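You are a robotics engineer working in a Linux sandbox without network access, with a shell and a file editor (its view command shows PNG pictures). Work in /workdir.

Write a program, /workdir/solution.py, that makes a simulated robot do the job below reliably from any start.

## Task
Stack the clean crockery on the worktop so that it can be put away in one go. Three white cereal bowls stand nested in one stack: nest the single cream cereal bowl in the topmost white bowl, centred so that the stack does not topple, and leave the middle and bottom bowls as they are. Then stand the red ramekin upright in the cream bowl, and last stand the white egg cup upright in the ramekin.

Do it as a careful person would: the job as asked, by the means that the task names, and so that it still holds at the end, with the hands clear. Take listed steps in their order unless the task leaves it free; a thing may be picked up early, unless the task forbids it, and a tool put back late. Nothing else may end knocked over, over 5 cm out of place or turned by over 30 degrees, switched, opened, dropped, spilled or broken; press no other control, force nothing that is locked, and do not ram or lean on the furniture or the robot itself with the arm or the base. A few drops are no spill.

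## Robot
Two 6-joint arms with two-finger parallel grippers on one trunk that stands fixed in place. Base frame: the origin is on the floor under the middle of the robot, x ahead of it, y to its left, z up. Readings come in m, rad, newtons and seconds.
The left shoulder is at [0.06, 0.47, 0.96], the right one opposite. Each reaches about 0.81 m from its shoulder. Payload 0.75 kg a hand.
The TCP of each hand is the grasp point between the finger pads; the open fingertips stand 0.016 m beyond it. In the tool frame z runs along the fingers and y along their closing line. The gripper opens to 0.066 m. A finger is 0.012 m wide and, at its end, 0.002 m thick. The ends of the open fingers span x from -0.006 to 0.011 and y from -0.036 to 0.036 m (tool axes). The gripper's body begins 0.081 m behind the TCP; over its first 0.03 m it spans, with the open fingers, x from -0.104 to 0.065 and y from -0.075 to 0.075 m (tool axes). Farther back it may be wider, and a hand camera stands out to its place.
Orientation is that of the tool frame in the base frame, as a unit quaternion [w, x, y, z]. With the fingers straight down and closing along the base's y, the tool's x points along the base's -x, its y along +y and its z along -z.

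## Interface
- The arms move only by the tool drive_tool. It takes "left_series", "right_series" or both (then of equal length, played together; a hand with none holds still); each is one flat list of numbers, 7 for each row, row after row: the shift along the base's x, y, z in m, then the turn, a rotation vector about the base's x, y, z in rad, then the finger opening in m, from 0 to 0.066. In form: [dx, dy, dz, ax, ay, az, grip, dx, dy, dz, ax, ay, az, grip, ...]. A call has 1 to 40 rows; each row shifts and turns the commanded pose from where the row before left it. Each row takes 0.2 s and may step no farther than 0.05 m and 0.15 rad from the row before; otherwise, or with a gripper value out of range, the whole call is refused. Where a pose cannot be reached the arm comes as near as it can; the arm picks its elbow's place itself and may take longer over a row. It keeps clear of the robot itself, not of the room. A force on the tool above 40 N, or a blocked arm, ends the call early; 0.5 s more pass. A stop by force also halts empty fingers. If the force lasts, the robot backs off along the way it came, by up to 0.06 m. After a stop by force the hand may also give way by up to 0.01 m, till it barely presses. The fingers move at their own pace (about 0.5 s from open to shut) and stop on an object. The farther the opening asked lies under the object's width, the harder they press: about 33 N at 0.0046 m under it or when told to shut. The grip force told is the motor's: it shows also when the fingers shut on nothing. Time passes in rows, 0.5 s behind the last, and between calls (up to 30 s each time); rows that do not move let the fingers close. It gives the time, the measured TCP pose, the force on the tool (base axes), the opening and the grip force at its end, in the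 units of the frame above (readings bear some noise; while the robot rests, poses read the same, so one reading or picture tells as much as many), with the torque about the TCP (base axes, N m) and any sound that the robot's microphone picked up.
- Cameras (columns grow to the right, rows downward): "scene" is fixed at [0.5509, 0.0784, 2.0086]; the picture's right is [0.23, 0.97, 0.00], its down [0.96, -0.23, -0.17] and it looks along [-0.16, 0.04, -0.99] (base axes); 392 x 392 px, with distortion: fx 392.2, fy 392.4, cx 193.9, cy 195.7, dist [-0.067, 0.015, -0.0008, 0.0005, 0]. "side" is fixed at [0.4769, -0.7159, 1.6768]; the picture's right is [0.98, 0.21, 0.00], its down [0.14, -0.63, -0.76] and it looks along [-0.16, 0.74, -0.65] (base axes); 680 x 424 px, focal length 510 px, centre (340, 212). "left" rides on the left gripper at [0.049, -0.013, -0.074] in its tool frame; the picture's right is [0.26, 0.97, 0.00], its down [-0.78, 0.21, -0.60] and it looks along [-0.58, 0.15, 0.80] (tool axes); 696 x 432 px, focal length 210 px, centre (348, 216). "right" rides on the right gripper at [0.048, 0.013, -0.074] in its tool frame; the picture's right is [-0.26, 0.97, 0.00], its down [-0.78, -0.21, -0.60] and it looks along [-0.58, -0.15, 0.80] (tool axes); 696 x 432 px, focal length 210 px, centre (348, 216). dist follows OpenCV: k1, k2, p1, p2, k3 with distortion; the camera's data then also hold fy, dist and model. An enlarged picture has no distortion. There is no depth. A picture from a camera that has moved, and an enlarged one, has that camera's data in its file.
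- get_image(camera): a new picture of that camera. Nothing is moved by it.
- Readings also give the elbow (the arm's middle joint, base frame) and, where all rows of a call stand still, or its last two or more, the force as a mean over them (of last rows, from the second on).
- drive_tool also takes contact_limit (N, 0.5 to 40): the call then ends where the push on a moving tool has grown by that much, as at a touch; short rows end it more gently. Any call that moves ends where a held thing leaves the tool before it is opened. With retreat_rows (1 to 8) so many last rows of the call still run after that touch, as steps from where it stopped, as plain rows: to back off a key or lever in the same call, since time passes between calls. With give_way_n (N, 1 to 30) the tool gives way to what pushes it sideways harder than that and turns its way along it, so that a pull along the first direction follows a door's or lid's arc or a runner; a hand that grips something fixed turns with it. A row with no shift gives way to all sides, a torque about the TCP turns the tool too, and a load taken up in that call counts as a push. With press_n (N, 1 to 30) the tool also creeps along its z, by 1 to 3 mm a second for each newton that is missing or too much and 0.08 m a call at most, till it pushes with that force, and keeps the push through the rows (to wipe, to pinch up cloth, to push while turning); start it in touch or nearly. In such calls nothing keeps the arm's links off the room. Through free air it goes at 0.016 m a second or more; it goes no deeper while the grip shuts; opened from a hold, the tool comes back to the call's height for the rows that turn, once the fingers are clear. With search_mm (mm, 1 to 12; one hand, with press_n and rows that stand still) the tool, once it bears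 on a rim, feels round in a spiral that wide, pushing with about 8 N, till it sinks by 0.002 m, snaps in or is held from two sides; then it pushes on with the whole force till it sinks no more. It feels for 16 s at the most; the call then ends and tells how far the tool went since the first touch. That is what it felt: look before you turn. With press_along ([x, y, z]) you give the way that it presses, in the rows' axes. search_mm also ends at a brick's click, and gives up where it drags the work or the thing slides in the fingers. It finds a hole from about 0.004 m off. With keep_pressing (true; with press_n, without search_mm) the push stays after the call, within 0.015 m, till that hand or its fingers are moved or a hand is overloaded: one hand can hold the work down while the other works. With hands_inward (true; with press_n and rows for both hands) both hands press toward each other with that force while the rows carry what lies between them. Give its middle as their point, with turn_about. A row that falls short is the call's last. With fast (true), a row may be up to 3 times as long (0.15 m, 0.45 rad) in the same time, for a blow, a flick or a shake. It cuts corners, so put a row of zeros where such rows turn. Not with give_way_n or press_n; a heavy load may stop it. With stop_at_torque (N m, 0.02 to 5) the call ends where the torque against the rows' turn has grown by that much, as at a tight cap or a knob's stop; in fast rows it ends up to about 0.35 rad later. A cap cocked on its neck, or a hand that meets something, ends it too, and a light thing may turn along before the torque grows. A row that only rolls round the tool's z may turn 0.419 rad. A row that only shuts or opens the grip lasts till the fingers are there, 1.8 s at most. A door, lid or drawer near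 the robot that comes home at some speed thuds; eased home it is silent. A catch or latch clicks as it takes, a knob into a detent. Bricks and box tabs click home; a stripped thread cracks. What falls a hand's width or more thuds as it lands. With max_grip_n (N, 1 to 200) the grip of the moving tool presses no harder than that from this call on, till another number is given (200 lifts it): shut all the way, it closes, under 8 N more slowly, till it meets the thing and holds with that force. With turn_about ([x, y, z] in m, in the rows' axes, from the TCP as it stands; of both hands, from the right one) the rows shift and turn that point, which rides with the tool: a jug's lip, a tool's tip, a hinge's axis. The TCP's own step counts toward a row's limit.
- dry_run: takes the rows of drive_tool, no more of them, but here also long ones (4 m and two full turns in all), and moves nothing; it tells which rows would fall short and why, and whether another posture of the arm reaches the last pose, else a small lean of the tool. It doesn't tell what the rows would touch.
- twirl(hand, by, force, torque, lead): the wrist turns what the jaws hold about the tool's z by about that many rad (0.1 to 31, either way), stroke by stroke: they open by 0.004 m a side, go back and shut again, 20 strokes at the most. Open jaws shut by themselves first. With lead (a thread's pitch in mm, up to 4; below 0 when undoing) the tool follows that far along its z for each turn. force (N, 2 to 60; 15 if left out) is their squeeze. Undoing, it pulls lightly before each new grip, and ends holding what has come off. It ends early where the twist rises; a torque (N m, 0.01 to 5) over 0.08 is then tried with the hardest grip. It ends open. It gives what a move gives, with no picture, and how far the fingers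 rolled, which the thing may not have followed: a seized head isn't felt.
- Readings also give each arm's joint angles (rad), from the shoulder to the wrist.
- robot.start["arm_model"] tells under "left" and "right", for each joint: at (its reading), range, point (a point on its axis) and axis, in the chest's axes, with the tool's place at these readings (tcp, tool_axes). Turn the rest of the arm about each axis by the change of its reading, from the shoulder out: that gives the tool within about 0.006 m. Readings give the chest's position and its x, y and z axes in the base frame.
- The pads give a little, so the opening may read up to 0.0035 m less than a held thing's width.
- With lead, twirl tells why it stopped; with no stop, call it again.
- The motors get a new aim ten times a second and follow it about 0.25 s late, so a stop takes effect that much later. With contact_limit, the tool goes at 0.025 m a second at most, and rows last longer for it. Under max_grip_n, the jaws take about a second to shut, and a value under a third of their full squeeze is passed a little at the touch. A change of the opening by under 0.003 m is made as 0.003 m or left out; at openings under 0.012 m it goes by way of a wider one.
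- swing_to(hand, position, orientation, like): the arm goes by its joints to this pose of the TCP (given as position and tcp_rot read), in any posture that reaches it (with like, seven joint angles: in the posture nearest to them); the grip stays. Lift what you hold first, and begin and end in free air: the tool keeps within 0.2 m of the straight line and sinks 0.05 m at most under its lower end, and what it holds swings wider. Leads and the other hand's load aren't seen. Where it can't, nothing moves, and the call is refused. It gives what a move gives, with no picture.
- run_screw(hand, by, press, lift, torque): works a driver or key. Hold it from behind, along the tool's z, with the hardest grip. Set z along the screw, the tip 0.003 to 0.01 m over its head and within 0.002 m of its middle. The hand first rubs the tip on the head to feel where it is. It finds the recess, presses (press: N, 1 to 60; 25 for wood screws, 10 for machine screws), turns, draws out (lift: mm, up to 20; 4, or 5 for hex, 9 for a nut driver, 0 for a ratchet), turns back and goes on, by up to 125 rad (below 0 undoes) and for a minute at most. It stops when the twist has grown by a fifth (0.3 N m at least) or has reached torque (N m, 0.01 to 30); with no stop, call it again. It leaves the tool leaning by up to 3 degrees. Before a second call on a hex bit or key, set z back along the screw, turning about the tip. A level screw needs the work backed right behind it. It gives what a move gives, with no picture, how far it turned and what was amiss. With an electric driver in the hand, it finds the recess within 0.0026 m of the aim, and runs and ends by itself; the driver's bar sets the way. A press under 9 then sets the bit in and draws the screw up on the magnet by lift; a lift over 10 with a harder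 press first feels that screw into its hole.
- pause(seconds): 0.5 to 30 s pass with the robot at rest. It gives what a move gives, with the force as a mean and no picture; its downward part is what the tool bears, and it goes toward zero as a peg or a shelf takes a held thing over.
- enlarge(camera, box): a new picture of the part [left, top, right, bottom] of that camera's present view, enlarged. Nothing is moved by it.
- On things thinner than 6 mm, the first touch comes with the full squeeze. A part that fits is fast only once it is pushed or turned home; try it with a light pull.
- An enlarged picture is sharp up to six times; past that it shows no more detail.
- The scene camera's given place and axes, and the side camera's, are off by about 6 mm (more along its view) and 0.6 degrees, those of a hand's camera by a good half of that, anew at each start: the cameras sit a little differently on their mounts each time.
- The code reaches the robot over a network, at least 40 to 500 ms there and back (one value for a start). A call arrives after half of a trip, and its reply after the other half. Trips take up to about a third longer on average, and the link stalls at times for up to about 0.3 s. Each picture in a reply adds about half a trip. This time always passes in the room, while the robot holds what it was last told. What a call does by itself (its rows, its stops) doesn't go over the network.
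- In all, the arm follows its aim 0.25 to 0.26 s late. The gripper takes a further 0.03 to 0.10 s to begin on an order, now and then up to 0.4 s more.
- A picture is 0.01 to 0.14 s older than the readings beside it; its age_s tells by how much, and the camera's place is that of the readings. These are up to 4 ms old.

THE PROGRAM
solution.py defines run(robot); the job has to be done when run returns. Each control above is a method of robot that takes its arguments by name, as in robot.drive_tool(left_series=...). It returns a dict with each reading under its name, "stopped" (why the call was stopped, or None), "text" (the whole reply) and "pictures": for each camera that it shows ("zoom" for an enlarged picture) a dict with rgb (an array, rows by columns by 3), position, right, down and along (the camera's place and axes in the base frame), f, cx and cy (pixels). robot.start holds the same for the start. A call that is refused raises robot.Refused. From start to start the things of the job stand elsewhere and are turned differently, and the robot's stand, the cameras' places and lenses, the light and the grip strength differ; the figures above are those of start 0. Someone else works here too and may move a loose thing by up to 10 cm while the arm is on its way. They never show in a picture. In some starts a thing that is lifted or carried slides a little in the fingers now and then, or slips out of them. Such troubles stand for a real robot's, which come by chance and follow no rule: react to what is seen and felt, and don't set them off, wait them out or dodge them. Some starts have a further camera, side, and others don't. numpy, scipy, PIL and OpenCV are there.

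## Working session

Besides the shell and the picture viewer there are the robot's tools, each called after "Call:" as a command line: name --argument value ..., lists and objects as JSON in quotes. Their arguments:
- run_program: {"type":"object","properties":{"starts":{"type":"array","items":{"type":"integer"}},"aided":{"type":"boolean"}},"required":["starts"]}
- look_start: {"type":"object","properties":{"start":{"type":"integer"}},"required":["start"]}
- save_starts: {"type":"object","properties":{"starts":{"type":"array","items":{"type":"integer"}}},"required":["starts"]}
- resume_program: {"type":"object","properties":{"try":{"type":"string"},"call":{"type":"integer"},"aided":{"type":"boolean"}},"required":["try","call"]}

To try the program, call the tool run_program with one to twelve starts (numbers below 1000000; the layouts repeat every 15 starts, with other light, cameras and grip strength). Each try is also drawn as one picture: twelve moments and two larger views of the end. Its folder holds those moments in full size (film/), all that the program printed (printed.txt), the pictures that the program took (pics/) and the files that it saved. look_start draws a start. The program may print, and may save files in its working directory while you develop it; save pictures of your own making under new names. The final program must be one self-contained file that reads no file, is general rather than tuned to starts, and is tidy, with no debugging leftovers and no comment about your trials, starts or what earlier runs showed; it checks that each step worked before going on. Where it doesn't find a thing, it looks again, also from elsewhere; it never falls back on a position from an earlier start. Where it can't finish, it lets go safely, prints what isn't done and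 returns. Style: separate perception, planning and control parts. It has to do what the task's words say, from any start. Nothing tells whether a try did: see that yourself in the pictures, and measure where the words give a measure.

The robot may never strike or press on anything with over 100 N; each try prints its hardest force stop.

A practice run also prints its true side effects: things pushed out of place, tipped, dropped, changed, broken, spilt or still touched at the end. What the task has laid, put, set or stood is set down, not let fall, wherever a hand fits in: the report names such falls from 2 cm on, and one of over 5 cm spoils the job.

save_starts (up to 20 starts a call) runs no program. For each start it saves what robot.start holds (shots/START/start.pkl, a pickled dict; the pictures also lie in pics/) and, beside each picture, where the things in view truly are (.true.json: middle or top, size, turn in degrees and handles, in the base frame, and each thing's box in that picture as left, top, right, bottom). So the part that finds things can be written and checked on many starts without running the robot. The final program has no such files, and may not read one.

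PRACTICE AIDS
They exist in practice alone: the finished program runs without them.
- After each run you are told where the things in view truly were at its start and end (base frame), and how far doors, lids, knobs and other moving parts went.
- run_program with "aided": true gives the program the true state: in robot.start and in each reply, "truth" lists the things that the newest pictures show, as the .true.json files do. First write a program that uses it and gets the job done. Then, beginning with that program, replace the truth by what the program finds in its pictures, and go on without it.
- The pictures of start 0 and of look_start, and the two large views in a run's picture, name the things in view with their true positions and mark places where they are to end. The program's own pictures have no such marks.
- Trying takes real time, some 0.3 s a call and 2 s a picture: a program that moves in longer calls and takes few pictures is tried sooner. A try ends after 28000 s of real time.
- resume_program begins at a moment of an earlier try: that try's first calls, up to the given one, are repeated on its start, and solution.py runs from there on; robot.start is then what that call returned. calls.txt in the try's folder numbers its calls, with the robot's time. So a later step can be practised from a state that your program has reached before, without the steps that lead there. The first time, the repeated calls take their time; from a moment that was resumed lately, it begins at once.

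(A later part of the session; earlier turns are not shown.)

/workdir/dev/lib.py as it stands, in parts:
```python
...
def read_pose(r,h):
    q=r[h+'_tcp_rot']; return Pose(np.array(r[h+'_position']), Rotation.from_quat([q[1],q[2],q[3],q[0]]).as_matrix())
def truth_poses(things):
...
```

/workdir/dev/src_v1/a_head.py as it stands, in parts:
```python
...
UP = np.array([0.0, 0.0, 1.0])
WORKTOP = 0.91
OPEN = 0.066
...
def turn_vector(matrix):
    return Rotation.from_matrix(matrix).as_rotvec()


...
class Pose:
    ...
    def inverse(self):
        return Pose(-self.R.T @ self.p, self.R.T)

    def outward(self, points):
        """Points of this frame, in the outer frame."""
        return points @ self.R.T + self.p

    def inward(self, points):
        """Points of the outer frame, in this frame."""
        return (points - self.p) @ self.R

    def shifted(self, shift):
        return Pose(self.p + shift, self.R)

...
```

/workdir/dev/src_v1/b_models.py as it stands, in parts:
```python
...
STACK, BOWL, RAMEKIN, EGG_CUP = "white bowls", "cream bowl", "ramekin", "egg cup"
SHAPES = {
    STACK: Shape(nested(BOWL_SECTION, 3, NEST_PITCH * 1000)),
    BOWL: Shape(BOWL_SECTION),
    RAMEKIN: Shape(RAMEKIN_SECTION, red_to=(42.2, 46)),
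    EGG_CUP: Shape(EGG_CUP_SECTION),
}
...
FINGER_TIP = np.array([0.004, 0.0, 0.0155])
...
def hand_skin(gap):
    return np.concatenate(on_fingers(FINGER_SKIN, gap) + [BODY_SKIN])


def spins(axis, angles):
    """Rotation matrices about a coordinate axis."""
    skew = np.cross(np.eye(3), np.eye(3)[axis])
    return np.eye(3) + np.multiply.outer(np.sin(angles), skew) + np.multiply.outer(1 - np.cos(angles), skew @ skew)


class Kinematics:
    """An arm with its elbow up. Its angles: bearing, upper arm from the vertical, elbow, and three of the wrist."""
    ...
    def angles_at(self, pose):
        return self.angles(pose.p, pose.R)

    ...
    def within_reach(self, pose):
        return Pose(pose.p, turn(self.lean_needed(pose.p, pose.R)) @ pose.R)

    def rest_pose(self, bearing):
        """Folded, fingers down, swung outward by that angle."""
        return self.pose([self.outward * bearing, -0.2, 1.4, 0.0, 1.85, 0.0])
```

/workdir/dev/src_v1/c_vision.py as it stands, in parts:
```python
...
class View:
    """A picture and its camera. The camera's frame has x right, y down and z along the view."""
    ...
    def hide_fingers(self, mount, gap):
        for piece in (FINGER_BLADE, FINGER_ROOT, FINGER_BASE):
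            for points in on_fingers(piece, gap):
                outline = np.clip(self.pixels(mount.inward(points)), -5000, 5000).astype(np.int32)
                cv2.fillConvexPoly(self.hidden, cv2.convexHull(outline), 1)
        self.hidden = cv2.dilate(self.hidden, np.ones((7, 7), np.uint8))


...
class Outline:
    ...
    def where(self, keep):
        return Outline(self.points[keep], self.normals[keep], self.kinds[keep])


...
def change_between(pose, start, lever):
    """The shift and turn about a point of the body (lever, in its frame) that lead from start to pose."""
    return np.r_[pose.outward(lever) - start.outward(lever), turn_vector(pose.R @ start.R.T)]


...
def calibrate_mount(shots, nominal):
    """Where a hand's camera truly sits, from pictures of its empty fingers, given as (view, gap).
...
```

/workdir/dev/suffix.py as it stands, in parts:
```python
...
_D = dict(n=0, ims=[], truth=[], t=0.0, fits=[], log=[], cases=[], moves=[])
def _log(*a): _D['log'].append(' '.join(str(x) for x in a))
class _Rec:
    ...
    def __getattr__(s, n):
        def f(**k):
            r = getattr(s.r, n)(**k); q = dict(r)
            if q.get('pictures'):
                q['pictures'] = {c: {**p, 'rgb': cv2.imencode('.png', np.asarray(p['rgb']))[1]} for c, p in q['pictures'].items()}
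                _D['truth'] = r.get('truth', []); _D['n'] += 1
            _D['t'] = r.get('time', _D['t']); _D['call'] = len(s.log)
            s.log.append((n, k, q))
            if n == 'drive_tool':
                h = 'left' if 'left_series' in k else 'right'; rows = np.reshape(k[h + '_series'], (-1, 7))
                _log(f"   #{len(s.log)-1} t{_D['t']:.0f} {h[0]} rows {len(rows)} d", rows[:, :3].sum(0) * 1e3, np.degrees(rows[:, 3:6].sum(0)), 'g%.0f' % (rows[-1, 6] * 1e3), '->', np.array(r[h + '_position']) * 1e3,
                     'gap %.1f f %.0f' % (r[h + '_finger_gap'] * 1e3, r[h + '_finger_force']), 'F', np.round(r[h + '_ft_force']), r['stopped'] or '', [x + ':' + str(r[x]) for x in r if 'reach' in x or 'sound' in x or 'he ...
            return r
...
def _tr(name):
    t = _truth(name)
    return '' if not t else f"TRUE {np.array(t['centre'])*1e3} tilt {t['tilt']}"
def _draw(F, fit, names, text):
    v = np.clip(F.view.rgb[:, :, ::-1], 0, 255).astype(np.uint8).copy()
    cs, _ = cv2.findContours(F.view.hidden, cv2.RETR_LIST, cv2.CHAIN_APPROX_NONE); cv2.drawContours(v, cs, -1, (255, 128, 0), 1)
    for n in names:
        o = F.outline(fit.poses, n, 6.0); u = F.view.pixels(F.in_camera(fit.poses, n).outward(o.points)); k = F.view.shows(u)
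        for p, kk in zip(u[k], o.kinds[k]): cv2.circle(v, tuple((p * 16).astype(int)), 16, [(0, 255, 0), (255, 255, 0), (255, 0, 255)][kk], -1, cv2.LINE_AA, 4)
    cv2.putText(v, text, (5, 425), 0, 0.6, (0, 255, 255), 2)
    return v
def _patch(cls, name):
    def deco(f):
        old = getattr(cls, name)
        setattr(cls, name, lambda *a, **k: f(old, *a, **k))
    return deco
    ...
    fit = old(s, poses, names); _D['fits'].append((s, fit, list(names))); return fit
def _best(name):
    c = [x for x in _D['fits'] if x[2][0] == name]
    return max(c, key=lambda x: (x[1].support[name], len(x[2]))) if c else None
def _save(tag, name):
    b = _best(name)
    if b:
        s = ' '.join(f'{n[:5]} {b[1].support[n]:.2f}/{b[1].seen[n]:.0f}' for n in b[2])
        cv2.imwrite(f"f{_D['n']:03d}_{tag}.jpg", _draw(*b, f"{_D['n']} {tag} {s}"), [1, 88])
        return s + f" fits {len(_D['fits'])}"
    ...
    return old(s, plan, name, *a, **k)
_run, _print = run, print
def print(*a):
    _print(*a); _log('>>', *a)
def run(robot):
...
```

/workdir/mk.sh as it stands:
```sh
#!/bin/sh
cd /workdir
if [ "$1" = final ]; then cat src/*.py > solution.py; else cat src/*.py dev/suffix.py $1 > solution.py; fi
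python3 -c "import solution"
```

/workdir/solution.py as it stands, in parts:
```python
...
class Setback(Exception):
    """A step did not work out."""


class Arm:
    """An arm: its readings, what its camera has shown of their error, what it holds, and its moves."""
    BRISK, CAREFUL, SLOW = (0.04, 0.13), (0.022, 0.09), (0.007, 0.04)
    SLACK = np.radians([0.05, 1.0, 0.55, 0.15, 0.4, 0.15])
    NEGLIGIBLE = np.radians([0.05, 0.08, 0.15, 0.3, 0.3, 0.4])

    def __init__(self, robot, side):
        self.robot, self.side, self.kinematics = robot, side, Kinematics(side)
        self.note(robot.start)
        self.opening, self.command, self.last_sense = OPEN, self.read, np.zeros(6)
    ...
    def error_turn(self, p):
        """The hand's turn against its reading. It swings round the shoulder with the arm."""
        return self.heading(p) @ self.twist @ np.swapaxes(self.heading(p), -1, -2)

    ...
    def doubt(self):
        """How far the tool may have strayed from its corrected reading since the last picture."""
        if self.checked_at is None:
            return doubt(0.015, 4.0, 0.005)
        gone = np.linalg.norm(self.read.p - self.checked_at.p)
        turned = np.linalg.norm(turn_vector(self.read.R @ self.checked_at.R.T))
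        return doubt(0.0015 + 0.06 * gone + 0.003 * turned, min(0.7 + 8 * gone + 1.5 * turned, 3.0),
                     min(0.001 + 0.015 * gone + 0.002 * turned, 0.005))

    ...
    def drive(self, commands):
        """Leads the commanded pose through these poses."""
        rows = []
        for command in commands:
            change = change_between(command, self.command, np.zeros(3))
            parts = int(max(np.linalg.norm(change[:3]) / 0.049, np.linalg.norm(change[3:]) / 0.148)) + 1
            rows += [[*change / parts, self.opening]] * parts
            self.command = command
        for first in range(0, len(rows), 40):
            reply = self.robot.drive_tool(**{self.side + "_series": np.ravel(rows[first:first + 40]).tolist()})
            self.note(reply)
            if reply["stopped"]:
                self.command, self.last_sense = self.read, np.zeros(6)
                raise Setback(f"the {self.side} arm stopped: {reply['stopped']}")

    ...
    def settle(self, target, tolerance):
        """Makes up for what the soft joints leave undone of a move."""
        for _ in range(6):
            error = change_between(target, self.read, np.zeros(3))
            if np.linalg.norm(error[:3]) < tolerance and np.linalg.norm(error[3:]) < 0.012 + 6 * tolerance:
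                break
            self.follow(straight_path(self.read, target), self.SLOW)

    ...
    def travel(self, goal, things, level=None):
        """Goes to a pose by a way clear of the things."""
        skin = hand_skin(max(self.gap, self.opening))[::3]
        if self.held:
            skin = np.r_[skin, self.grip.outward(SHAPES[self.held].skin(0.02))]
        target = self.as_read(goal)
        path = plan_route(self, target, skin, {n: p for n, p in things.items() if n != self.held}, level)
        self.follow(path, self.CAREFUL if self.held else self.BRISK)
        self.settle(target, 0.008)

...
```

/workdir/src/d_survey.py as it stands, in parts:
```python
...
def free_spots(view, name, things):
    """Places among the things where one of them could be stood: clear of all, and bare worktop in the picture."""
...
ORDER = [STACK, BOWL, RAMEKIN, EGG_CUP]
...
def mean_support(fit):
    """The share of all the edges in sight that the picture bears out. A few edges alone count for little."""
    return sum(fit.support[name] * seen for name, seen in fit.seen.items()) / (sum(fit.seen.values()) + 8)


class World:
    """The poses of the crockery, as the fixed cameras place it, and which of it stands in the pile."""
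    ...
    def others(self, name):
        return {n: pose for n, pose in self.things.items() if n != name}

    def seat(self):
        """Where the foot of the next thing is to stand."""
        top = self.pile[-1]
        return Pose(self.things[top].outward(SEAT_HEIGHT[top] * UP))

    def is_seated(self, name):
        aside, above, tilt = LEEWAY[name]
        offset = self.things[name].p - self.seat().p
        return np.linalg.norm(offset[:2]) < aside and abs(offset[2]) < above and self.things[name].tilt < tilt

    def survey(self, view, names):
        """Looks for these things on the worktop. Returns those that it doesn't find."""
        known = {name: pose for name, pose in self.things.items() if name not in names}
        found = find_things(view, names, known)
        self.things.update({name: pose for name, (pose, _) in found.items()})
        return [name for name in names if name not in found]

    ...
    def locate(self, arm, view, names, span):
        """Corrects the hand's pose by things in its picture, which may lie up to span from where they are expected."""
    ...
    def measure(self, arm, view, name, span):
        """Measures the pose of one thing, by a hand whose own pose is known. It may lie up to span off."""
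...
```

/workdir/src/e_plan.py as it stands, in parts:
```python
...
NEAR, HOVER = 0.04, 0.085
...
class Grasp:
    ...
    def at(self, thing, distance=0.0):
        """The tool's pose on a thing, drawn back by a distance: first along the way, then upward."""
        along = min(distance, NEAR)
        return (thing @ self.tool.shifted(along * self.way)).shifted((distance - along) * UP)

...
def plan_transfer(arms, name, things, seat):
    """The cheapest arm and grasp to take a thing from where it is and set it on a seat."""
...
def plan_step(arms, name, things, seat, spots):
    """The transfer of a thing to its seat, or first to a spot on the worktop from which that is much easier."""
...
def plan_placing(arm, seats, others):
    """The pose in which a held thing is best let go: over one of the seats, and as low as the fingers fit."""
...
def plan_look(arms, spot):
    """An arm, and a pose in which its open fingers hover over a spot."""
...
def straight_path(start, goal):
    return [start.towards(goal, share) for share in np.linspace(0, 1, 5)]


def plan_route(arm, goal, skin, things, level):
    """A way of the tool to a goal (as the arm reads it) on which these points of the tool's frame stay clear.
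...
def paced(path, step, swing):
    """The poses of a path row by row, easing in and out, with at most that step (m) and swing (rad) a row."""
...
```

```bash
cd /workdir && cat > src/f_arm.py <<'EOF'
# ---------------------------------------------------------------- control: one arm

class Setback(Exception):
    """A step did not work out."""


class Arm:
    """An arm: its readings, what its camera has shown of their error, what it holds, and its moves."""
    BRISK, CAREFUL, SLOW = (0.04, 0.13), (0.022, 0.09), (0.007, 0.04)
    SLACK = np.radians([0.08, 0.8, 0.3, 0.05, 0.12, 0.03])
    NEGLIGIBLE = np.radians([0.05, 0.12, 0.2, 0.3, 0.3, 0.4])
    SAG = 0.07

    def __init__(self, robot, side):
        self.robot, self.side, self.kinematics = robot, side, Kinematics(side)
        self.note(robot.start)
        self.opening, self.command, self.last_sense = OPEN, self.read, np.zeros(6)
        self.given_mount = self.mount = self.read.inverse() @ View(robot.start["pictures"][side]).pose
        self.offset, self.twist, self.checked_at = np.zeros(3), np.eye(3), None
        self.held, self.grip, self.grasp, self.way_out = None, None, None, None

    def note(self, reply):
        w, x, y, z = reply[self.side + "_tcp_rot"]
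        self.read = Pose(np.array(reply[self.side + "_position"], float), Rotation.from_quat([x, y, z, w]).as_matrix())
        self.gap = reply[self.side + "_finger_gap"]

    def heading(self, p):
        ray = p - self.kinematics.shoulder
        return spins(2, np.arctan2(ray[..., 1], ray[..., 0]))

    def error_turn(self, p):
        """The hand's turn against its reading. It swings round the shoulder with the arm."""
        return self.heading(p) @ self.twist @ np.swapaxes(self.heading(p), -1, -2)

    def as_true(self, read):
        return Pose(read.p + self.offset, self.error_turn(read.p) @ read.R)

    def as_read_many(self, p, R):
        return p - self.offset, np.swapaxes(self.error_turn(p), -1, -2) @ R

    def as_read(self, pose):
        return self.kinematics.within_reach(Pose(*self.as_read_many(pose.p, pose.R)))

    @property
    def pose(self):
        return self.as_true(self.read)

    def correct(self, tool):
        """Takes over the pose of the tool as a picture showed it."""
        self.offset = tool.p - self.read.p
        self.twist = self.heading(self.read.p).T @ tool.R @ self.read.R.T @ self.heading(self.read.p)
        self.checked_at = self.read

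    def doubt(self):
        """How far the tool may have strayed from its corrected reading since the last picture."""
        if self.checked_at is None:
            return doubt(0.015, 4.0, 0.005)
        gone = np.linalg.norm(self.read.p - self.checked_at.p)
        turned = np.linalg.norm(turn_vector(self.read.R @ self.checked_at.R.T))
        return doubt(0.0015 + 0.06 * gone + 0.003 * turned, min(0.7 + 8 * gone + 1.5 * turned, 3.0),
                     min(0.001 + 0.015 * gone + 0.002 * turned, 0.005))

    def picture(self):
        view = View(self.robot.get_image(camera=self.side)["pictures"][self.side])
        self.read = view.pose @ self.given_mount.inverse()
        return view

    def look(self):
        view = self.picture()
        view.hide_fingers(self.mount, self.gap)
        return view

    def calibrate(self):
        """Finds where the camera sits on the hand, from the fingers in its picture; if need be at other gaps too."""
        shots = [(View(self.robot.start["pictures"][self.side]), self.gap)]
        self.mount, match = calibrate_mount(shots, self.given_mount)
        for opening in (0.04, 0.02):
            if match < 0.8:
                self.set_fingers(opening)
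                shots.append((self.picture(), self.gap))
                self.mount, match = calibrate_mount(shots, self.given_mount)

    def drive(self, commands):
        """Leads the commanded pose through these poses."""
        rows = []
        for command in commands:
            change = change_between(command, self.command, np.zeros(3))
            parts = int(max(np.linalg.norm(change[:3]) / 0.049, np.linalg.norm(change[3:]) / 0.148)) + 1
            rows += [[*change / parts, self.opening]] * parts
            self.command = command
        for first in range(0, len(rows), 40):
            reply = self.robot.drive_tool(**{self.side + "_series": np.ravel(rows[first:first + 40]).tolist()})
            self.note(reply)
            if reply["stopped"] or any("out of reach" in key for key in reply):
                self.command, self.last_sense = self.read, np.zeros(6)
            if reply["stopped"]:
                raise Setback(f"the {self.side} arm {reply['stopped']}")

    def sag(self, angles):
        """How far the joints yield to the arm's weight."""
        upper, fore = self.kinematics.UPPER_ARM * np.sin(angles[1]), self.kinematics.FOREARM * np.sin(angles[1] + angles[2])
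        return self.SAG * np.array([0, upper + fore, fore, 0, 0, 0])

    def follow(self, path, pace):
        """Follows a path from the present reading. The command allows for the sag, and for the slack of a joint that reverses."""
        angles = [self.kinematics.angles_at(pose) for pose in paced(path, *pace)]
        lead = self.kinematics.angles_at(self.command) - angles[0] + self.sag(angles[0])
        reached, commands = angles[0], []
        for present, coming in zip(angles, angles[1:] + angles[-1:]):
            turning = np.abs(coming - reached) > self.NEGLIGIBLE
            sense = np.where(turning, np.sign(coming - reached), self.last_sense)
            lead, self.last_sense = lead + (sense - self.last_sense) * self.SLACK, sense
            commands.append(self.kinematics.pose(present + lead - self.sag(present)))
            reached = np.where(turning, coming, reached)
        self.drive(commands + commands[-1:])

    def settle(self, target, tolerance):
        """Makes up for what the soft joints leave undone of a move."""
        for _ in range(4):
            error = change_between(target, self.read, np.zeros(3))
            if np.linalg.norm(error[:3]) < tolerance and np.linalg.norm(error[3:]) < 0.012 + 6 * tolerance:
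                break
            self.follow(straight_path(self.read, target), self.SLOW)

    def move(self, goal, pace, tolerance):
        target = self.as_read(goal)
        self.follow(straight_path(self.read, target), pace)
        self.settle(target, tolerance)

    def travel(self, goal, things, level=None):
        """Goes to a pose by a way clear of the things."""
        skin = hand_skin(max(self.gap, self.opening))[::3]
        if self.held:
            skin = np.r_[skin, self.grip.outward(SHAPES[self.held].skin(0.02))]
        target = self.as_read(goal)
        path = plan_route(self, target, skin, {n: pose for n, pose in things.items() if n != self.held}, level)
        self.follow(path, self.CAREFUL if self.held else self.BRISK)
        self.settle(target, 0.008)

    def set_fingers(self, opening):
        self.opening = opening
        self.drive([self.command] * 3)

    def has_hold(self):
        return self.held is not None and self.gap > 0.001

    def let_go(self):
        """Opens the fingers a little, and draws them back by the way they came."""
        if self.opening < self.grasp.release:
            self.set_fingers(self.grasp.release)
        way, self.held, self.way_out = self.way_out, None, None
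        self.move(self.pose.shifted(NEAR * self.pose.R @ way), self.SLOW, 0.01)


EOF
cat > src/g_job.py <<'EOF'
# ---------------------------------------------------------------- control: the job

class Job:
    ROUNDS = 14
    CROSSING_LEVEL = 1.13
    DESCENT = ((0.05, 0.005), (0.022, 0.003), (0.008, 0.0025), (0.001, 0.003))

    def __init__(self, robot):
        self.robot, self.world = robot, World()
        self.arms = [Arm(robot, side) for side in ("left", "right")]

    def do(self):
        """Adds one thing after another to the pile. After a setback it clears the hands and looks afresh."""
        for arm in self.arms:
            arm.calibrate()
        for _ in range(self.ROUNDS):
            if self.world.pile != ORDER:
                self.attempt(self.advance)
        for _ in range(3):
            if self.attempt(self.clear_hands):
                break
        left = ORDER[len(self.world.pile):]
        print("Not done: " + ", ".join(left) + " not on the pile." if left else "Done: all is stacked.")

    def attempt(self, step):
        try:
            step()
        except (Setback, self.robot.Refused) as setback:
            print("Setback:", setback)
            return False
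        return True

    def advance(self):
        world, name = self.world, ORDER[len(self.world.pile)]
        self.clear_hands()
        self.take_stock(name)
        if not world.is_seated(name):
            plan = plan_step(self.arms, name, world.things, world.seat(), world.spots)
            if plan.arm is None:
                raise Setback(f"no hand can take the {name} where it is")
            arm = plan.arm
            self.rest([other for other in self.arms if other is not arm])
            self.pick(self.approach(plan, name), name)
            if plan.seat.p[2] < WORKTOP + 0.01:
                return self.set_aside(arm, [plan.seat])
            self.set_on_pile(arm)
            self.check_placing(arm, name)
        world.pile.append(name)

    def rest(self, arms, bearing=0.3):
        for arm in arms:
            goal = arm.as_true(arm.kinematics.rest_pose(bearing))
            if np.linalg.norm(goal.p - arm.pose.p) > 0.02:
                arm.travel(goal, self.world.things, self.CROSSING_LEVEL)

    def clear_hands(self):
        """Stands what a hand still holds on the worktop, and takes both arms out of the way."""
        for arm in self.arms:
            if arm.has_hold():
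                self.world.measure(arm, arm.look(), arm.held, 0.02)
                self.set_aside(arm, self.world.spots)
            elif arm.way_out is not None:
                arm.let_go()
        self.rest(self.arms)

    def take_stock(self, name):
        """Looks where the loose things are. For the next one and the pile it looks on from elsewhere."""
        world = self.world
        sought = [n for n in ORDER if n not in world.pile or n not in world.things]
        cameras = [camera for camera in ("scene", "side") if camera in self.robot.start["pictures"]]
        for bearing, camera in itertools.product((0.3, 0.9), cameras):
            self.rest(self.arms, bearing)
            view = View(self.robot.get_image(camera=camera)["pictures"][camera])
            sought = world.survey(view, sought)
            if name not in sought and STACK not in sought:
                world.spots = [world.things[name]] + free_spots(view, name, world.things)
                return
        if STACK in sought or not self.look_into_pile(name):
            raise Setback(f"the {STACK if STACK in sought else name} can't be found")

    def look_into_pile(self, name):
        world = self.world
        world.things.pop(name, None)
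        arm, pose = plan_look(self.arms, world.seat().p + SHAPES[name].height * UP)
        arm.opening = OPEN
        arm.travel(pose, world.things, self.CROSSING_LEVEL)
        world.things[name] = world.seat()
        view = arm.look()
        if world.locate(arm, view, world.pile[-2:], 0.04) and world.measure(arm, view, name, 0.02):
            return True
        del world.things[name]
        return False

    def find(self, arm, names, span):
        if not self.world.locate(arm, arm.look(), names, span):
            raise Setback(f"the {names[-1]} is not where it was")

    def approach(self, plan, name):
        """Brings the hand over a thing, and settles on the grasp once the hand's camera has seen it."""
        arm, things = plan.arm, self.world.things
        for _ in range(3):
            arm.opening = plan.grasp.opening
            arm.travel(plan.grasp.at(things[name], HOVER), things, self.CROSSING_LEVEL)
            self.find(arm, [name], 0.045)
            opening, plan = plan.grasp.opening, plan_transfer([arm], name, things, plan.seat)
            if plan.arm is None:
                raise Setback(f"the {arm.side} hand can't take the {name}")
            error = change_between(plan.grasp.at(things[name], HOVER), arm.pose, np.zeros(3))
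            if np.linalg.norm(error[:3]) < 0.03 and np.linalg.norm(error[3:]) < 0.4 and plan.grasp.opening == opening:
                break
        return plan

    def pick(self, plan, name):
        arm, grasp, thing = plan.arm, plan.grasp, self.world.things[name]
        arm.grasp, arm.way_out, arm.opening = grasp, grasp.tool.R.T @ grasp.way, grasp.opening
        for distance, pace, tolerance in ((NEAR, arm.CAREFUL, 0.003), (0.0, arm.SLOW, 0.0025)):
            for _ in range(4):
                arm.move(grasp.at(thing, distance), pace, 0.7 * tolerance)
                self.find(arm, [name], 0.015)
                miss = np.linalg.norm(grasp.at(thing, distance).p - arm.pose.p)
                if miss < tolerance:
                    break
            if miss > 2.5 * tolerance:
                raise Setback(f"the fingers don't get to the {name}")
        arm.held, arm.grip = name, arm.pose.inverse() @ thing
        arm.set_fingers(0.0)
        self.check_hold(arm, arm.look(), 0.015)
        arm.move(arm.pose.shifted(NEAR * UP), arm.SLOW, 0.01)
        self.check_hold(arm, arm.look(), 0.015)

    def check_hold(self, arm, view, span):
        if not arm.has_hold():
            raise Setback(f"the {arm.held} is not in the hand")
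        if not self.world.measure(arm, view, arm.held, span):
            raise Setback(f"the {arm.held} doesn't sit in the hand as it should")

    def placing(self, arm, seats):
        place = plan_placing(arm, seats, self.world.others(arm.held))
        if place is None:
            raise Setback(f"the {arm.held} can't be set down as it is held")
        return place

    def set_on_pile(self, arm):
        """Carries the held thing over the pile and lowers it step by step, with a look at both after each."""
        world, name = self.world, arm.held
        below = world.pile[-2:]

        def goal(height):
            return place.shifted(height * UP) @ arm.grip.inverse()

        place = self.placing(arm, [world.seat()])
        arm.travel(goal(HOVER), world.things)
        view = arm.look()
        self.check_hold(arm, view, 0.015)
        if not world.locate(arm, view, below, 0.04):
            raise Setback("the pile is not where it was")
        place = self.placing(arm, [world.seat()])
        for height, tolerance in ((HOVER, 0.008),) + self.DESCENT:
            for _ in range(4):
                miss = np.linalg.norm(goal(height).p - arm.pose.p)
                if miss < tolerance:
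                    break
                arm.move(goal(height), arm.SLOW, 0.7 * tolerance)
                view = arm.look()
                self.check_hold(arm, view, 0.006)
                if not world.locate(arm, view, below, 0.012) and height > 0.03:
                    raise Setback("the pile is not where it was")
        world.things[name] = arm.pose @ arm.grip
        arm.let_go()

    def set_aside(self, arm, spots):
        """Stands the held thing on the worktop."""
        name, place = arm.held, self.placing(arm, spots)
        arm.travel(place.shifted(0.03 * UP) @ arm.grip.inverse(), self.world.things)
        for height, tolerance in ((0.012, 0.003), (-0.004, np.inf)):
            self.world.measure(arm, arm.look(), name, 0.015)
            arm.move(place.shifted(height * UP) @ arm.grip.inverse(), arm.SLOW, tolerance)
        self.world.things[name] = place
        arm.let_go()

    def check_placing(self, arm, name):
        """Looks from above whether the thing stands in the pile as it should."""
        world = self.world
        for lift in (0.0, HOVER - NEAR):
            if lift:
                arm.move(arm.pose.shifted(lift * UP), arm.CAREFUL, 0.01)
            view = arm.look()
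            seen = world.locate(arm, view, world.pile[-2:], 0.012) and world.measure(arm, view, name, 0.012)
        if not (seen and world.is_seated(name)):
            raise Setback(f"the {name} doesn't stand in the pile as it should")


def run(robot):
    Job(robot).do()
EOF
python3 - <<'EOF'
s=open('/workdir/dev/suffix.py').read()
a=s.index("def _best(name):"); b=s.index("_run, _print = run, print")
s=s[:a]+'''def _save(tag, names):
    c = [x for x in _D['fits'] if list(x[2]) == list(names)]
    if c:
        b = max(c, key=lambda x: mean_support(x[1]))
        s = ' '.join(f'{n[:5]} {b[1].support[n]:.2f}/{b[1].seen[n]:.0f}' for n in b[2])
        cv2.imwrite(f"f{_D['n']:03d}_{tag}.jpg", _draw(*b, f"{_D['n']} {tag} {s}"), [1, 88])
        return s + f" fits {len(_D['fits'])}"
def _case(kind, s, arm, a):
    st = {k: ((v.p, v.R) if isinstance(v, Pose) else v) for k, v in vars(arm).items() if k in ('side', 'read', 'gap', 'mount', 'offset', 'twist', 'checked_at', 'held', 'grip')}
    _D['cases'].append((kind, _D['n'], _D['call'], st, {n: (p.p, p.R) for n, p in s.things.items()}, list(s.pile), [list(x) if isinstance(x, list) else x for x in a]))
@_patch(Arm, 'follow')
def _(old, s, path, pace):
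    K = s.kinematics; a = K.angles_at(path[0]); b = K.angles_at(path[-1]); s0 = s.last_sense
    old(s, path, pace)
    _D['moves'].append((s.side, s.held, a, b, K.angles_at(s.read), s0, s.last_sense, K.angles_at(s.command), path[-1].p - path[0].p, s.read.p - path[-1].p))
    _D['log'][-1] = _D['log'][-1].split(' d ')[0] + f" want {(path[-1].p - path[0].p) * 1e3} miss {(s.read.p - path[-1].p) * 1e3} " + _D['log'][-1].split('->')[1]
@_patch(World, 'locate')
def _(old, s, arm, view, names, span):
    _case('locate', s, arm, (names, span))
    _D['fits'] = []; was = arm.offset; ok = old(s, arm, view, names, span)
    _log(f"P{_D['n']} locate", ok, _save('loc', names), 'offset', arm.offset * 1e3, 'change', (arm.offset - was) * 1e3, 'twist', np.degrees(turn_vector(arm.twist)), '' if ok else _tr(names[-1]))
    return ok
@_patch(World, 'measure')
def _(old, s, arm, view, name, span):
    _case('measure', s, arm, (name, span))
    _D['fits'] = []; held = arm.held == name; was = arm.grip if held else s.things[name]; ok = old(s, arm, view, name, span); p = s.things[name]
    if held:
        c = change_between(arm.grip, was, was.inward(FINGER_TIP)); x = f"slid {c[:3] * 1e3} {np.degrees(c[3:])} depth {(SHAPES[name].height - arm.grip.inward(FINGER_TIP)[2]) * 1e3:.1f}"
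        if np.linalg.norm(c[:3]) > 0.005 or np.linalg.norm(c[3:]) > 0.15: _print(f"t{_D['t']:.0f} {x}")
    else: x = f"off seat {(p.p - s.seat().p) * 1e3}"
    _log(f"P{_D['n']} measure", ok, _save('meas', [name]), 'centre', p.outward(SHAPES[name].height / 2 * UP) * 1e3, 'tilt %.1f' % np.degrees(p.tilt), x, _tr(name))
    return ok
@_patch(World, 'survey')
def _(old, s, view, names):
    r = old(s, view, names)
    _log(f"P{_D['n']} survey missing", r, {n[:5]: (s.things[n].p * 1e3).round()[:2].tolist() for n in names if n not in r}, [_tr(n) for n in names if n != STACK])
    if r: _print(f"t{_D['t']:.0f} missing", [(n, _tr(n)) for n in r])
    return r
@_patch(Job, 'pick')
def _(old, s, plan, name, *a, **k):
    g = plan.grasp
    print(f"t{_D['t']:.0f} PICK {name} {plan.arm.side} cost {plan.cost:.1f} depth {(SHAPES[name].height - g.tool.outward(FINGER_TIP)[2]) * 1e3:.0f} skew {np.degrees(np.arcsin(-g.tool.R[:, 0] @ g.way)):.0f}" + (' RELAY' if plan.seat.p[2] < 0.92 else ''))
    return old(s, plan, name, *a, **k)
'''+s[b:]
s=s.replace("""    _print(*a); _log('>>', *a)""","""    _print(*[str(x)[:100] if isinstance(x, Exception) else x for x in a]); _log('>>', *a)""")
open('/workdir/dev/suffix.py','w').write(s)
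EOF
./mk.sh
```

```text
(no output)
```

Call:
run_program --starts '[0,1,3,7,11,13]' --aided true

```text
start 0: the program ran to its end; ended at 167 s after 108 calls; force stops 0; side effects: none; picture: runs/007_start0/film.png
truly, at the start (base frame, m): cereal bowl middle [0.433, 0.213, 0.944], turned -107.0 degrees; cereal bowl top [0.39, 0.02, 0.967], turned -90.0 degrees; ramekin middle [0.35, -0.132, 0.933], turned -156.0 degrees; bowl top [0.433, 0.213, 0.918], turned -107.0 degrees; egg cup middle [0.585, -0.216, 0.941], turned 155.0 degrees; ramekin top [0.35, -0.132, 0.918], turned -156.0 degrees; right hotplate lid middle [0.567, 0.575, 0.904], turned to -0.0 degrees (shut 0.0, open 88.0)
truly, at the end (base frame, m): cereal bowl middle [0.389, 0.021, 1.018], turned -119.0 degrees; cereal bowl top [0.39, 0.02, 0.967], turned -90.0 degrees; ramekin middle [0.389, 0.021, 1.022], turned -157.0 degrees; bowl top [0.389, 0.021, 0.992], turned -119.0 degrees; egg cup middle [0.387, 0.024, 1.038], turned -175.0 degrees; ramekin top [0.389, 0.021, 1.007], turned -157.0 degrees; right hotplate lid middle [0.567, 0.575, 0.904], turned to -0.0 degrees (shut 0.0, open 88.0)
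truly, parts that move: right hotplate lid turns from 0 (shut) to 88 (open) degrees: -0 at the start, -0 to -0 on the way, -0 at the end; salt mill head turns from 0 (shut) to 360 (open) degrees: 0 at the start, 0 to 0 on the way, 0 at the end
t11 PICK cream bowl left cost 1.1 depth 18 skew 0
t63 PICK ramekin right cost 5.2 depth 22 skew 20
t121 PICK egg cup right cost 1.7 depth 18 skew -45
Done: all is stacked.
end t167 calls 109 pictures 42 cpu 28

start 1: the program ran to its end; ended at 179 s after 106 calls; force stops 0; side effects: none; picture: runs/007_start1/film.png
truly, at the start (base frame, m): cereal bowl middle [0.456, 0.029, 0.944], turned -73.0 degrees; cereal bowl top [0.39, -0.164, 0.967], turned -90.0 degrees; ramekin middle [0.335, -0.385, 0.933], turned 156.0 degrees; bowl top [0.456, 0.029, 0.918], turned -73.0 degrees; egg cup middle [0.528, -0.273, 0.941], turned -173.0 degrees; ramekin top [0.335, -0.385, 0.918], turned 156.0 degrees; cereal bowl middle [0.39, -0.164, 0.993], turned -90.0 degrees; cereal bowl middle [0.39, -0.164, 0.969], turned -90.0 degrees; cereal bowl middle [0.39, -0.164, 0.944], turned -90.0 degrees; right hotplate lid middle [0.567, 0.525, 0.904], turned to -0.0 degrees (shut 0.0, open 88.0)
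truly, at the end (base frame, m): cereal bowl middle [0.39, -0.164, 1.018], turned -94.0 degrees; cereal bowl top [0.39, -0.164, 0.967], turned -90.0 degrees; ramekin middle [0.389, -0.164, 1.022], turned 155.0 degrees; bowl top [0.39, -0.164, 0.992], turned -94.0 degrees; egg cup middle [0.388, -0.165, 1.038], turned -154.0 degrees; ramekin top [0.389, -0.164, 1.007], turned 155.0 degrees; right hotplate lid middle [0.567, 0.525, 0.904], turned to -0.0 degrees (shut 0.0, open 88.0); cereal bowl middle [0.39, -0.164, 0.993], turned -90.0 degrees; cereal bowl middle [0.39, -0.164, 0.969], turned -90.0 degrees
truly, parts that move: right hotplate lid turns from 0 (shut) to 88 (open) degrees: -0 at the start, -0 to -0 on the way, -0 at the end; right unit top drawer slides from 0 (shut) to 420 (open) mm: 0 at the start, 0 to 0 on the way, 0 at the end; salt mill head turns from 0 (shut) to 360 (open) degrees: 0 at the start, 0 to 0 on the way, 0 at the end
t15 PICK cream bowl right cost 3.0 depth 18 skew 20
Setback: the cream bowl is not where it was
t39 PICK cream bowl right cost 5.8 depth 18 skew 0
t91 PICK ramekin right cost 0.7 depth 26 skew -0
t138 PICK egg cup right cost 1.7 depth 19 skew -40
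Done: all is stacked.
end t178 calls 107 pictures 45 cpu 22

start 3: the program ran to its end; ended at 267 s after 149 calls; force stops 0; side effects: none; picture: runs/007_start3/film.png
truly, at the start (base frame, m): cereal bowl middle [0.62, 0.135, 0.944], turned -157.0 degrees; cereal bowl top [0.551, -0.13, 0.967], turned -90.0 degrees; ramekin middle [0.411, -0.314, 0.933], turned -179.0 degrees; bowl top [0.62, 0.135, 0.918], turned -157.0 degrees; egg cup middle [0.646, -0.313, 0.941], turned -80.0 degrees; ramekin top [0.411, -0.314, 0.918], turned -179.0 degrees; cereal bowl middle [0.551, -0.13, 0.993], turned -90.0 degrees; cereal bowl middle [0.551, -0.13, 0.969], turned -90.0 degrees; cereal bowl middle [0.551, -0.13, 0.944], turned -90.0 degrees; right hotplate lid middle [0.667, 0.525, 0.904], turned to -0.0 degrees (shut 0.0, open 88.0)
truly, at the end (base frame, m): cereal bowl middle [0.553, -0.13, 1.018], turned 166.0 degrees; cereal bowl top [0.551, -0.13, 0.967], turned -90.0 degrees; ramekin middle [0.553, -0.13, 1.022], turned -165.0 degrees; bowl top [0.553, -0.13, 0.992], turned 166.0 degrees; egg cup middle [0.556, -0.127, 1.038], turned -54.0 degrees; ramekin top [0.553, -0.13, 1.007], turned -165.0 degrees
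truly, parts that move: right hotplate lid turns from 0 (shut) to 88 (open) degrees: -0 at the start, -0 to -0 on the way, -0 at the end; right unit top drawer slides from 0 (shut) to 420 (open) mm: 0 at the start, 0 to 0 on the way, 0 at the end; salt mill head turns from 0 (shut) to 360 (open) degrees: 0 at the start, 0 to 0 on the way, 0 at the end
t16 PICK cream bowl left cost 1.2 depth 21 skew -20 RELAY
t71 PICK cream bowl right cost 2.7 depth 18 skew -20
t132 PICK ramekin right cost 6.8 depth 18 skew 20
Setback: the ramekin is not where it was
t151 PICK ramekin right cost 7.3 depth 18 skew 20
t212 PICK egg cup right cost 1.9 depth 18 skew -45
t232 slid [ 5.6  0.5 -4.9] [ 0.1 -0.3  0.1] depth 26.1
Done: all is stacked.
end t267 calls 150 pictures 56 cpu 36

start 7: the program ran to its end; ended at 205 s after 103 calls; force stops 0; side effects: none; picture: runs/007_start7/film.png
truly, at the start (base frame, m): cereal bowl middle [0.5, 0.261, 0.944], turned -108.0 degrees; cereal bowl top [0.39, 0.027, 0.967], turned -90.0 degrees; ramekin middle [0.333, -0.202, 0.933], turned 47.0 degrees; bowl top [0.5, 0.261, 0.918], turned -108.0 degrees; egg cup middle [0.512, -0.034, 0.941], turned 66.0 degrees; ramekin top [0.333, -0.202, 0.918], turned 47.0 degrees; right hotplate lid middle [0.567, 0.625, 0.904], turned to -0.0 degrees (shut 0.0, open 88.0)
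truly, at the end (base frame, m): cereal bowl middle [0.389, 0.028, 1.018], turned -130.0 degrees; cereal bowl top [0.39, 0.027, 0.967], turned -90.0 degrees; ramekin middle [0.389, 0.028, 1.022], turned 66.0 degrees; bowl top [0.389, 0.028, 0.992], turned -130.0 degrees; egg cup middle [0.389, 0.029, 1.038], turned 65.0 degrees; ramekin top [0.388, 0.029, 1.007], turned 66.0 degrees; right hotplate lid middle [0.567, 0.625, 0.904], turned to -0.0 degrees (shut 0.0, open 88.0)
truly, parts that move: right hotplate lid turns from 0 (shut) to 88 (open) degrees: -0 at the start, -0 to -0 on the way, -0 at the end; salt mill head turns from 0 (shut) to 360 (open) degrees: 0 at the start, 0 to 0 on the way, 0 at the end
t13 PICK cream bowl left cost 1.1 depth 18 skew -0
t80 PICK ramekin right cost 5.5 depth 18 skew 20
t148 PICK egg cup right cost 4.7 depth 17 skew -50
Done: all is stacked.
end t205 calls 104 pictures 41 cpu 23

start 11: the program ran to its end; ended at 206 s after 127 calls; force stops 0; side effects: none; picture: runs/007_start11/film.png
truly, at the start (base frame, m): cereal bowl middle [0.594, 0.227, 0.944], turned -173.0 degrees; cereal bowl top [0.529, -0.03, 0.967], turned -90.0 degrees; ramekin middle [0.427, -0.175, 0.933], turned -169.0 degrees; bowl top [0.594, 0.227, 0.918], turned -173.0 degrees; egg cup middle [0.559, -0.254, 0.941], turned -90.0 degrees; ramekin top [0.427, -0.175, 0.918], turned -169.0 degrees; right hotplate lid middle [0.617, 0.625, 0.904], turned to -0.0 degrees (shut 0.0, open 88.0)
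truly, at the end (base frame, m): cereal bowl middle [0.53, -0.031, 1.018], turned 97.0 degrees; cereal bowl top [0.529, -0.03, 0.967], turned -90.0 degrees; ramekin middle [0.53, -0.031, 1.022], turned -166.0 degrees; bowl top [0.53, -0.031, 0.992], turned 97.0 degrees; egg cup middle [0.53, -0.03, 1.038], turned -80.0 degrees; ramekin top [0.53, -0.031, 1.007], turned -166.0 degrees; right hotplate lid middle [0.617, 0.625, 0.904], turned to -0.0 degrees (shut 0.0, open 88.0)
truly, parts that move: right hotplate lid turns from 0 (shut) to 88 (open) degrees: -0 at the start, -0 to -0 on the way, -0 at the end; right unit top drawer slides from 0 (shut) to 420 (open) mm: 0 at the start, 0 to 0 on the way, 0 at the end; salt mill head turns from 0 (shut) to 360 (open) degrees: 0 at the start, 0 to 0 on the way, 0 at the end
t13 PICK cream bowl left cost 4.7 depth 15 skew -40
Setback: the cream bowl is not where it was
t31 PICK cream bowl left cost 4.7 depth 15 skew -40
t92 PICK ramekin right cost 9.8 depth 15 skew 30
t153 PICK egg cup right cost 2.8 depth 17 skew -50
Done: all is stacked.
end t206 calls 128 pictures 45 cpu 27

start 13: the program ran to its end; ended at 160 s after 95 calls; force stops 0; side effects: none; picture: runs/007_start13/film.png
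truly, at the start (base frame, m): cereal bowl middle [0.517, 0.062, 0.944], turned 131.0 degrees; cereal bowl top [0.39, -0.16, 0.967], turned -90.0 degrees; ramekin middle [0.358, -0.313, 0.933], turned 66.0 degrees; bowl top [0.517, 0.062, 0.918], turned 131.0 degrees; egg cup middle [0.537, -0.321, 0.941], turned 45.0 degrees; ramekin top [0.358, -0.313, 0.918], turned 66.0 degrees; cereal bowl middle [0.39, -0.16, 0.993], turned -90.0 degrees; cereal bowl middle [0.39, -0.16, 0.969], turned -90.0 degrees; cereal bowl middle [0.39, -0.16, 0.944], turned -90.0 degrees; right hotplate lid middle [0.567, 0.575, 0.904], turned to -0.0 degrees (shut 0.0, open 88.0)
truly, at the end (base frame, m): cereal bowl middle [0.389, -0.162, 1.018], turned 120.0 degrees; cereal bowl top [0.39, -0.16, 0.967], turned -90.0 degrees; ramekin middle [0.389, -0.162, 1.022], turned 83.0 degrees; bowl top [0.389, -0.162, 0.992], turned 120.0 degrees; egg cup middle [0.391, -0.164, 1.038], turned 85.0 degrees; ramekin top [0.389, -0.162, 1.007], turned 83.0 degrees; right hotplate lid middle [0.567, 0.575, 0.904], turned to -0.0 degrees (shut 0.0, open 88.0); cereal bowl middle [0.39, -0.16, 0.993], turned -90.0 degrees
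truly, parts that move: right hotplate lid turns from 0 (shut) to 88 (open) degrees: -0 at the start, -0 to -0 on the way, -0 at the end; salt mill head turns from 0 (shut) to 360 (open) degrees: 0 at the start, 0 to 0 on the way, 0 at the end
t20 PICK cream bowl right cost 5.6 depth 15 skew 40
t70 PICK ramekin right cost 1.1 depth 22 skew 0
t118 PICK egg cup right cost 0.4 depth 21 skew 20
Done: all is stacked.
end t160 calls 96 pictures 41 cpu 20
```

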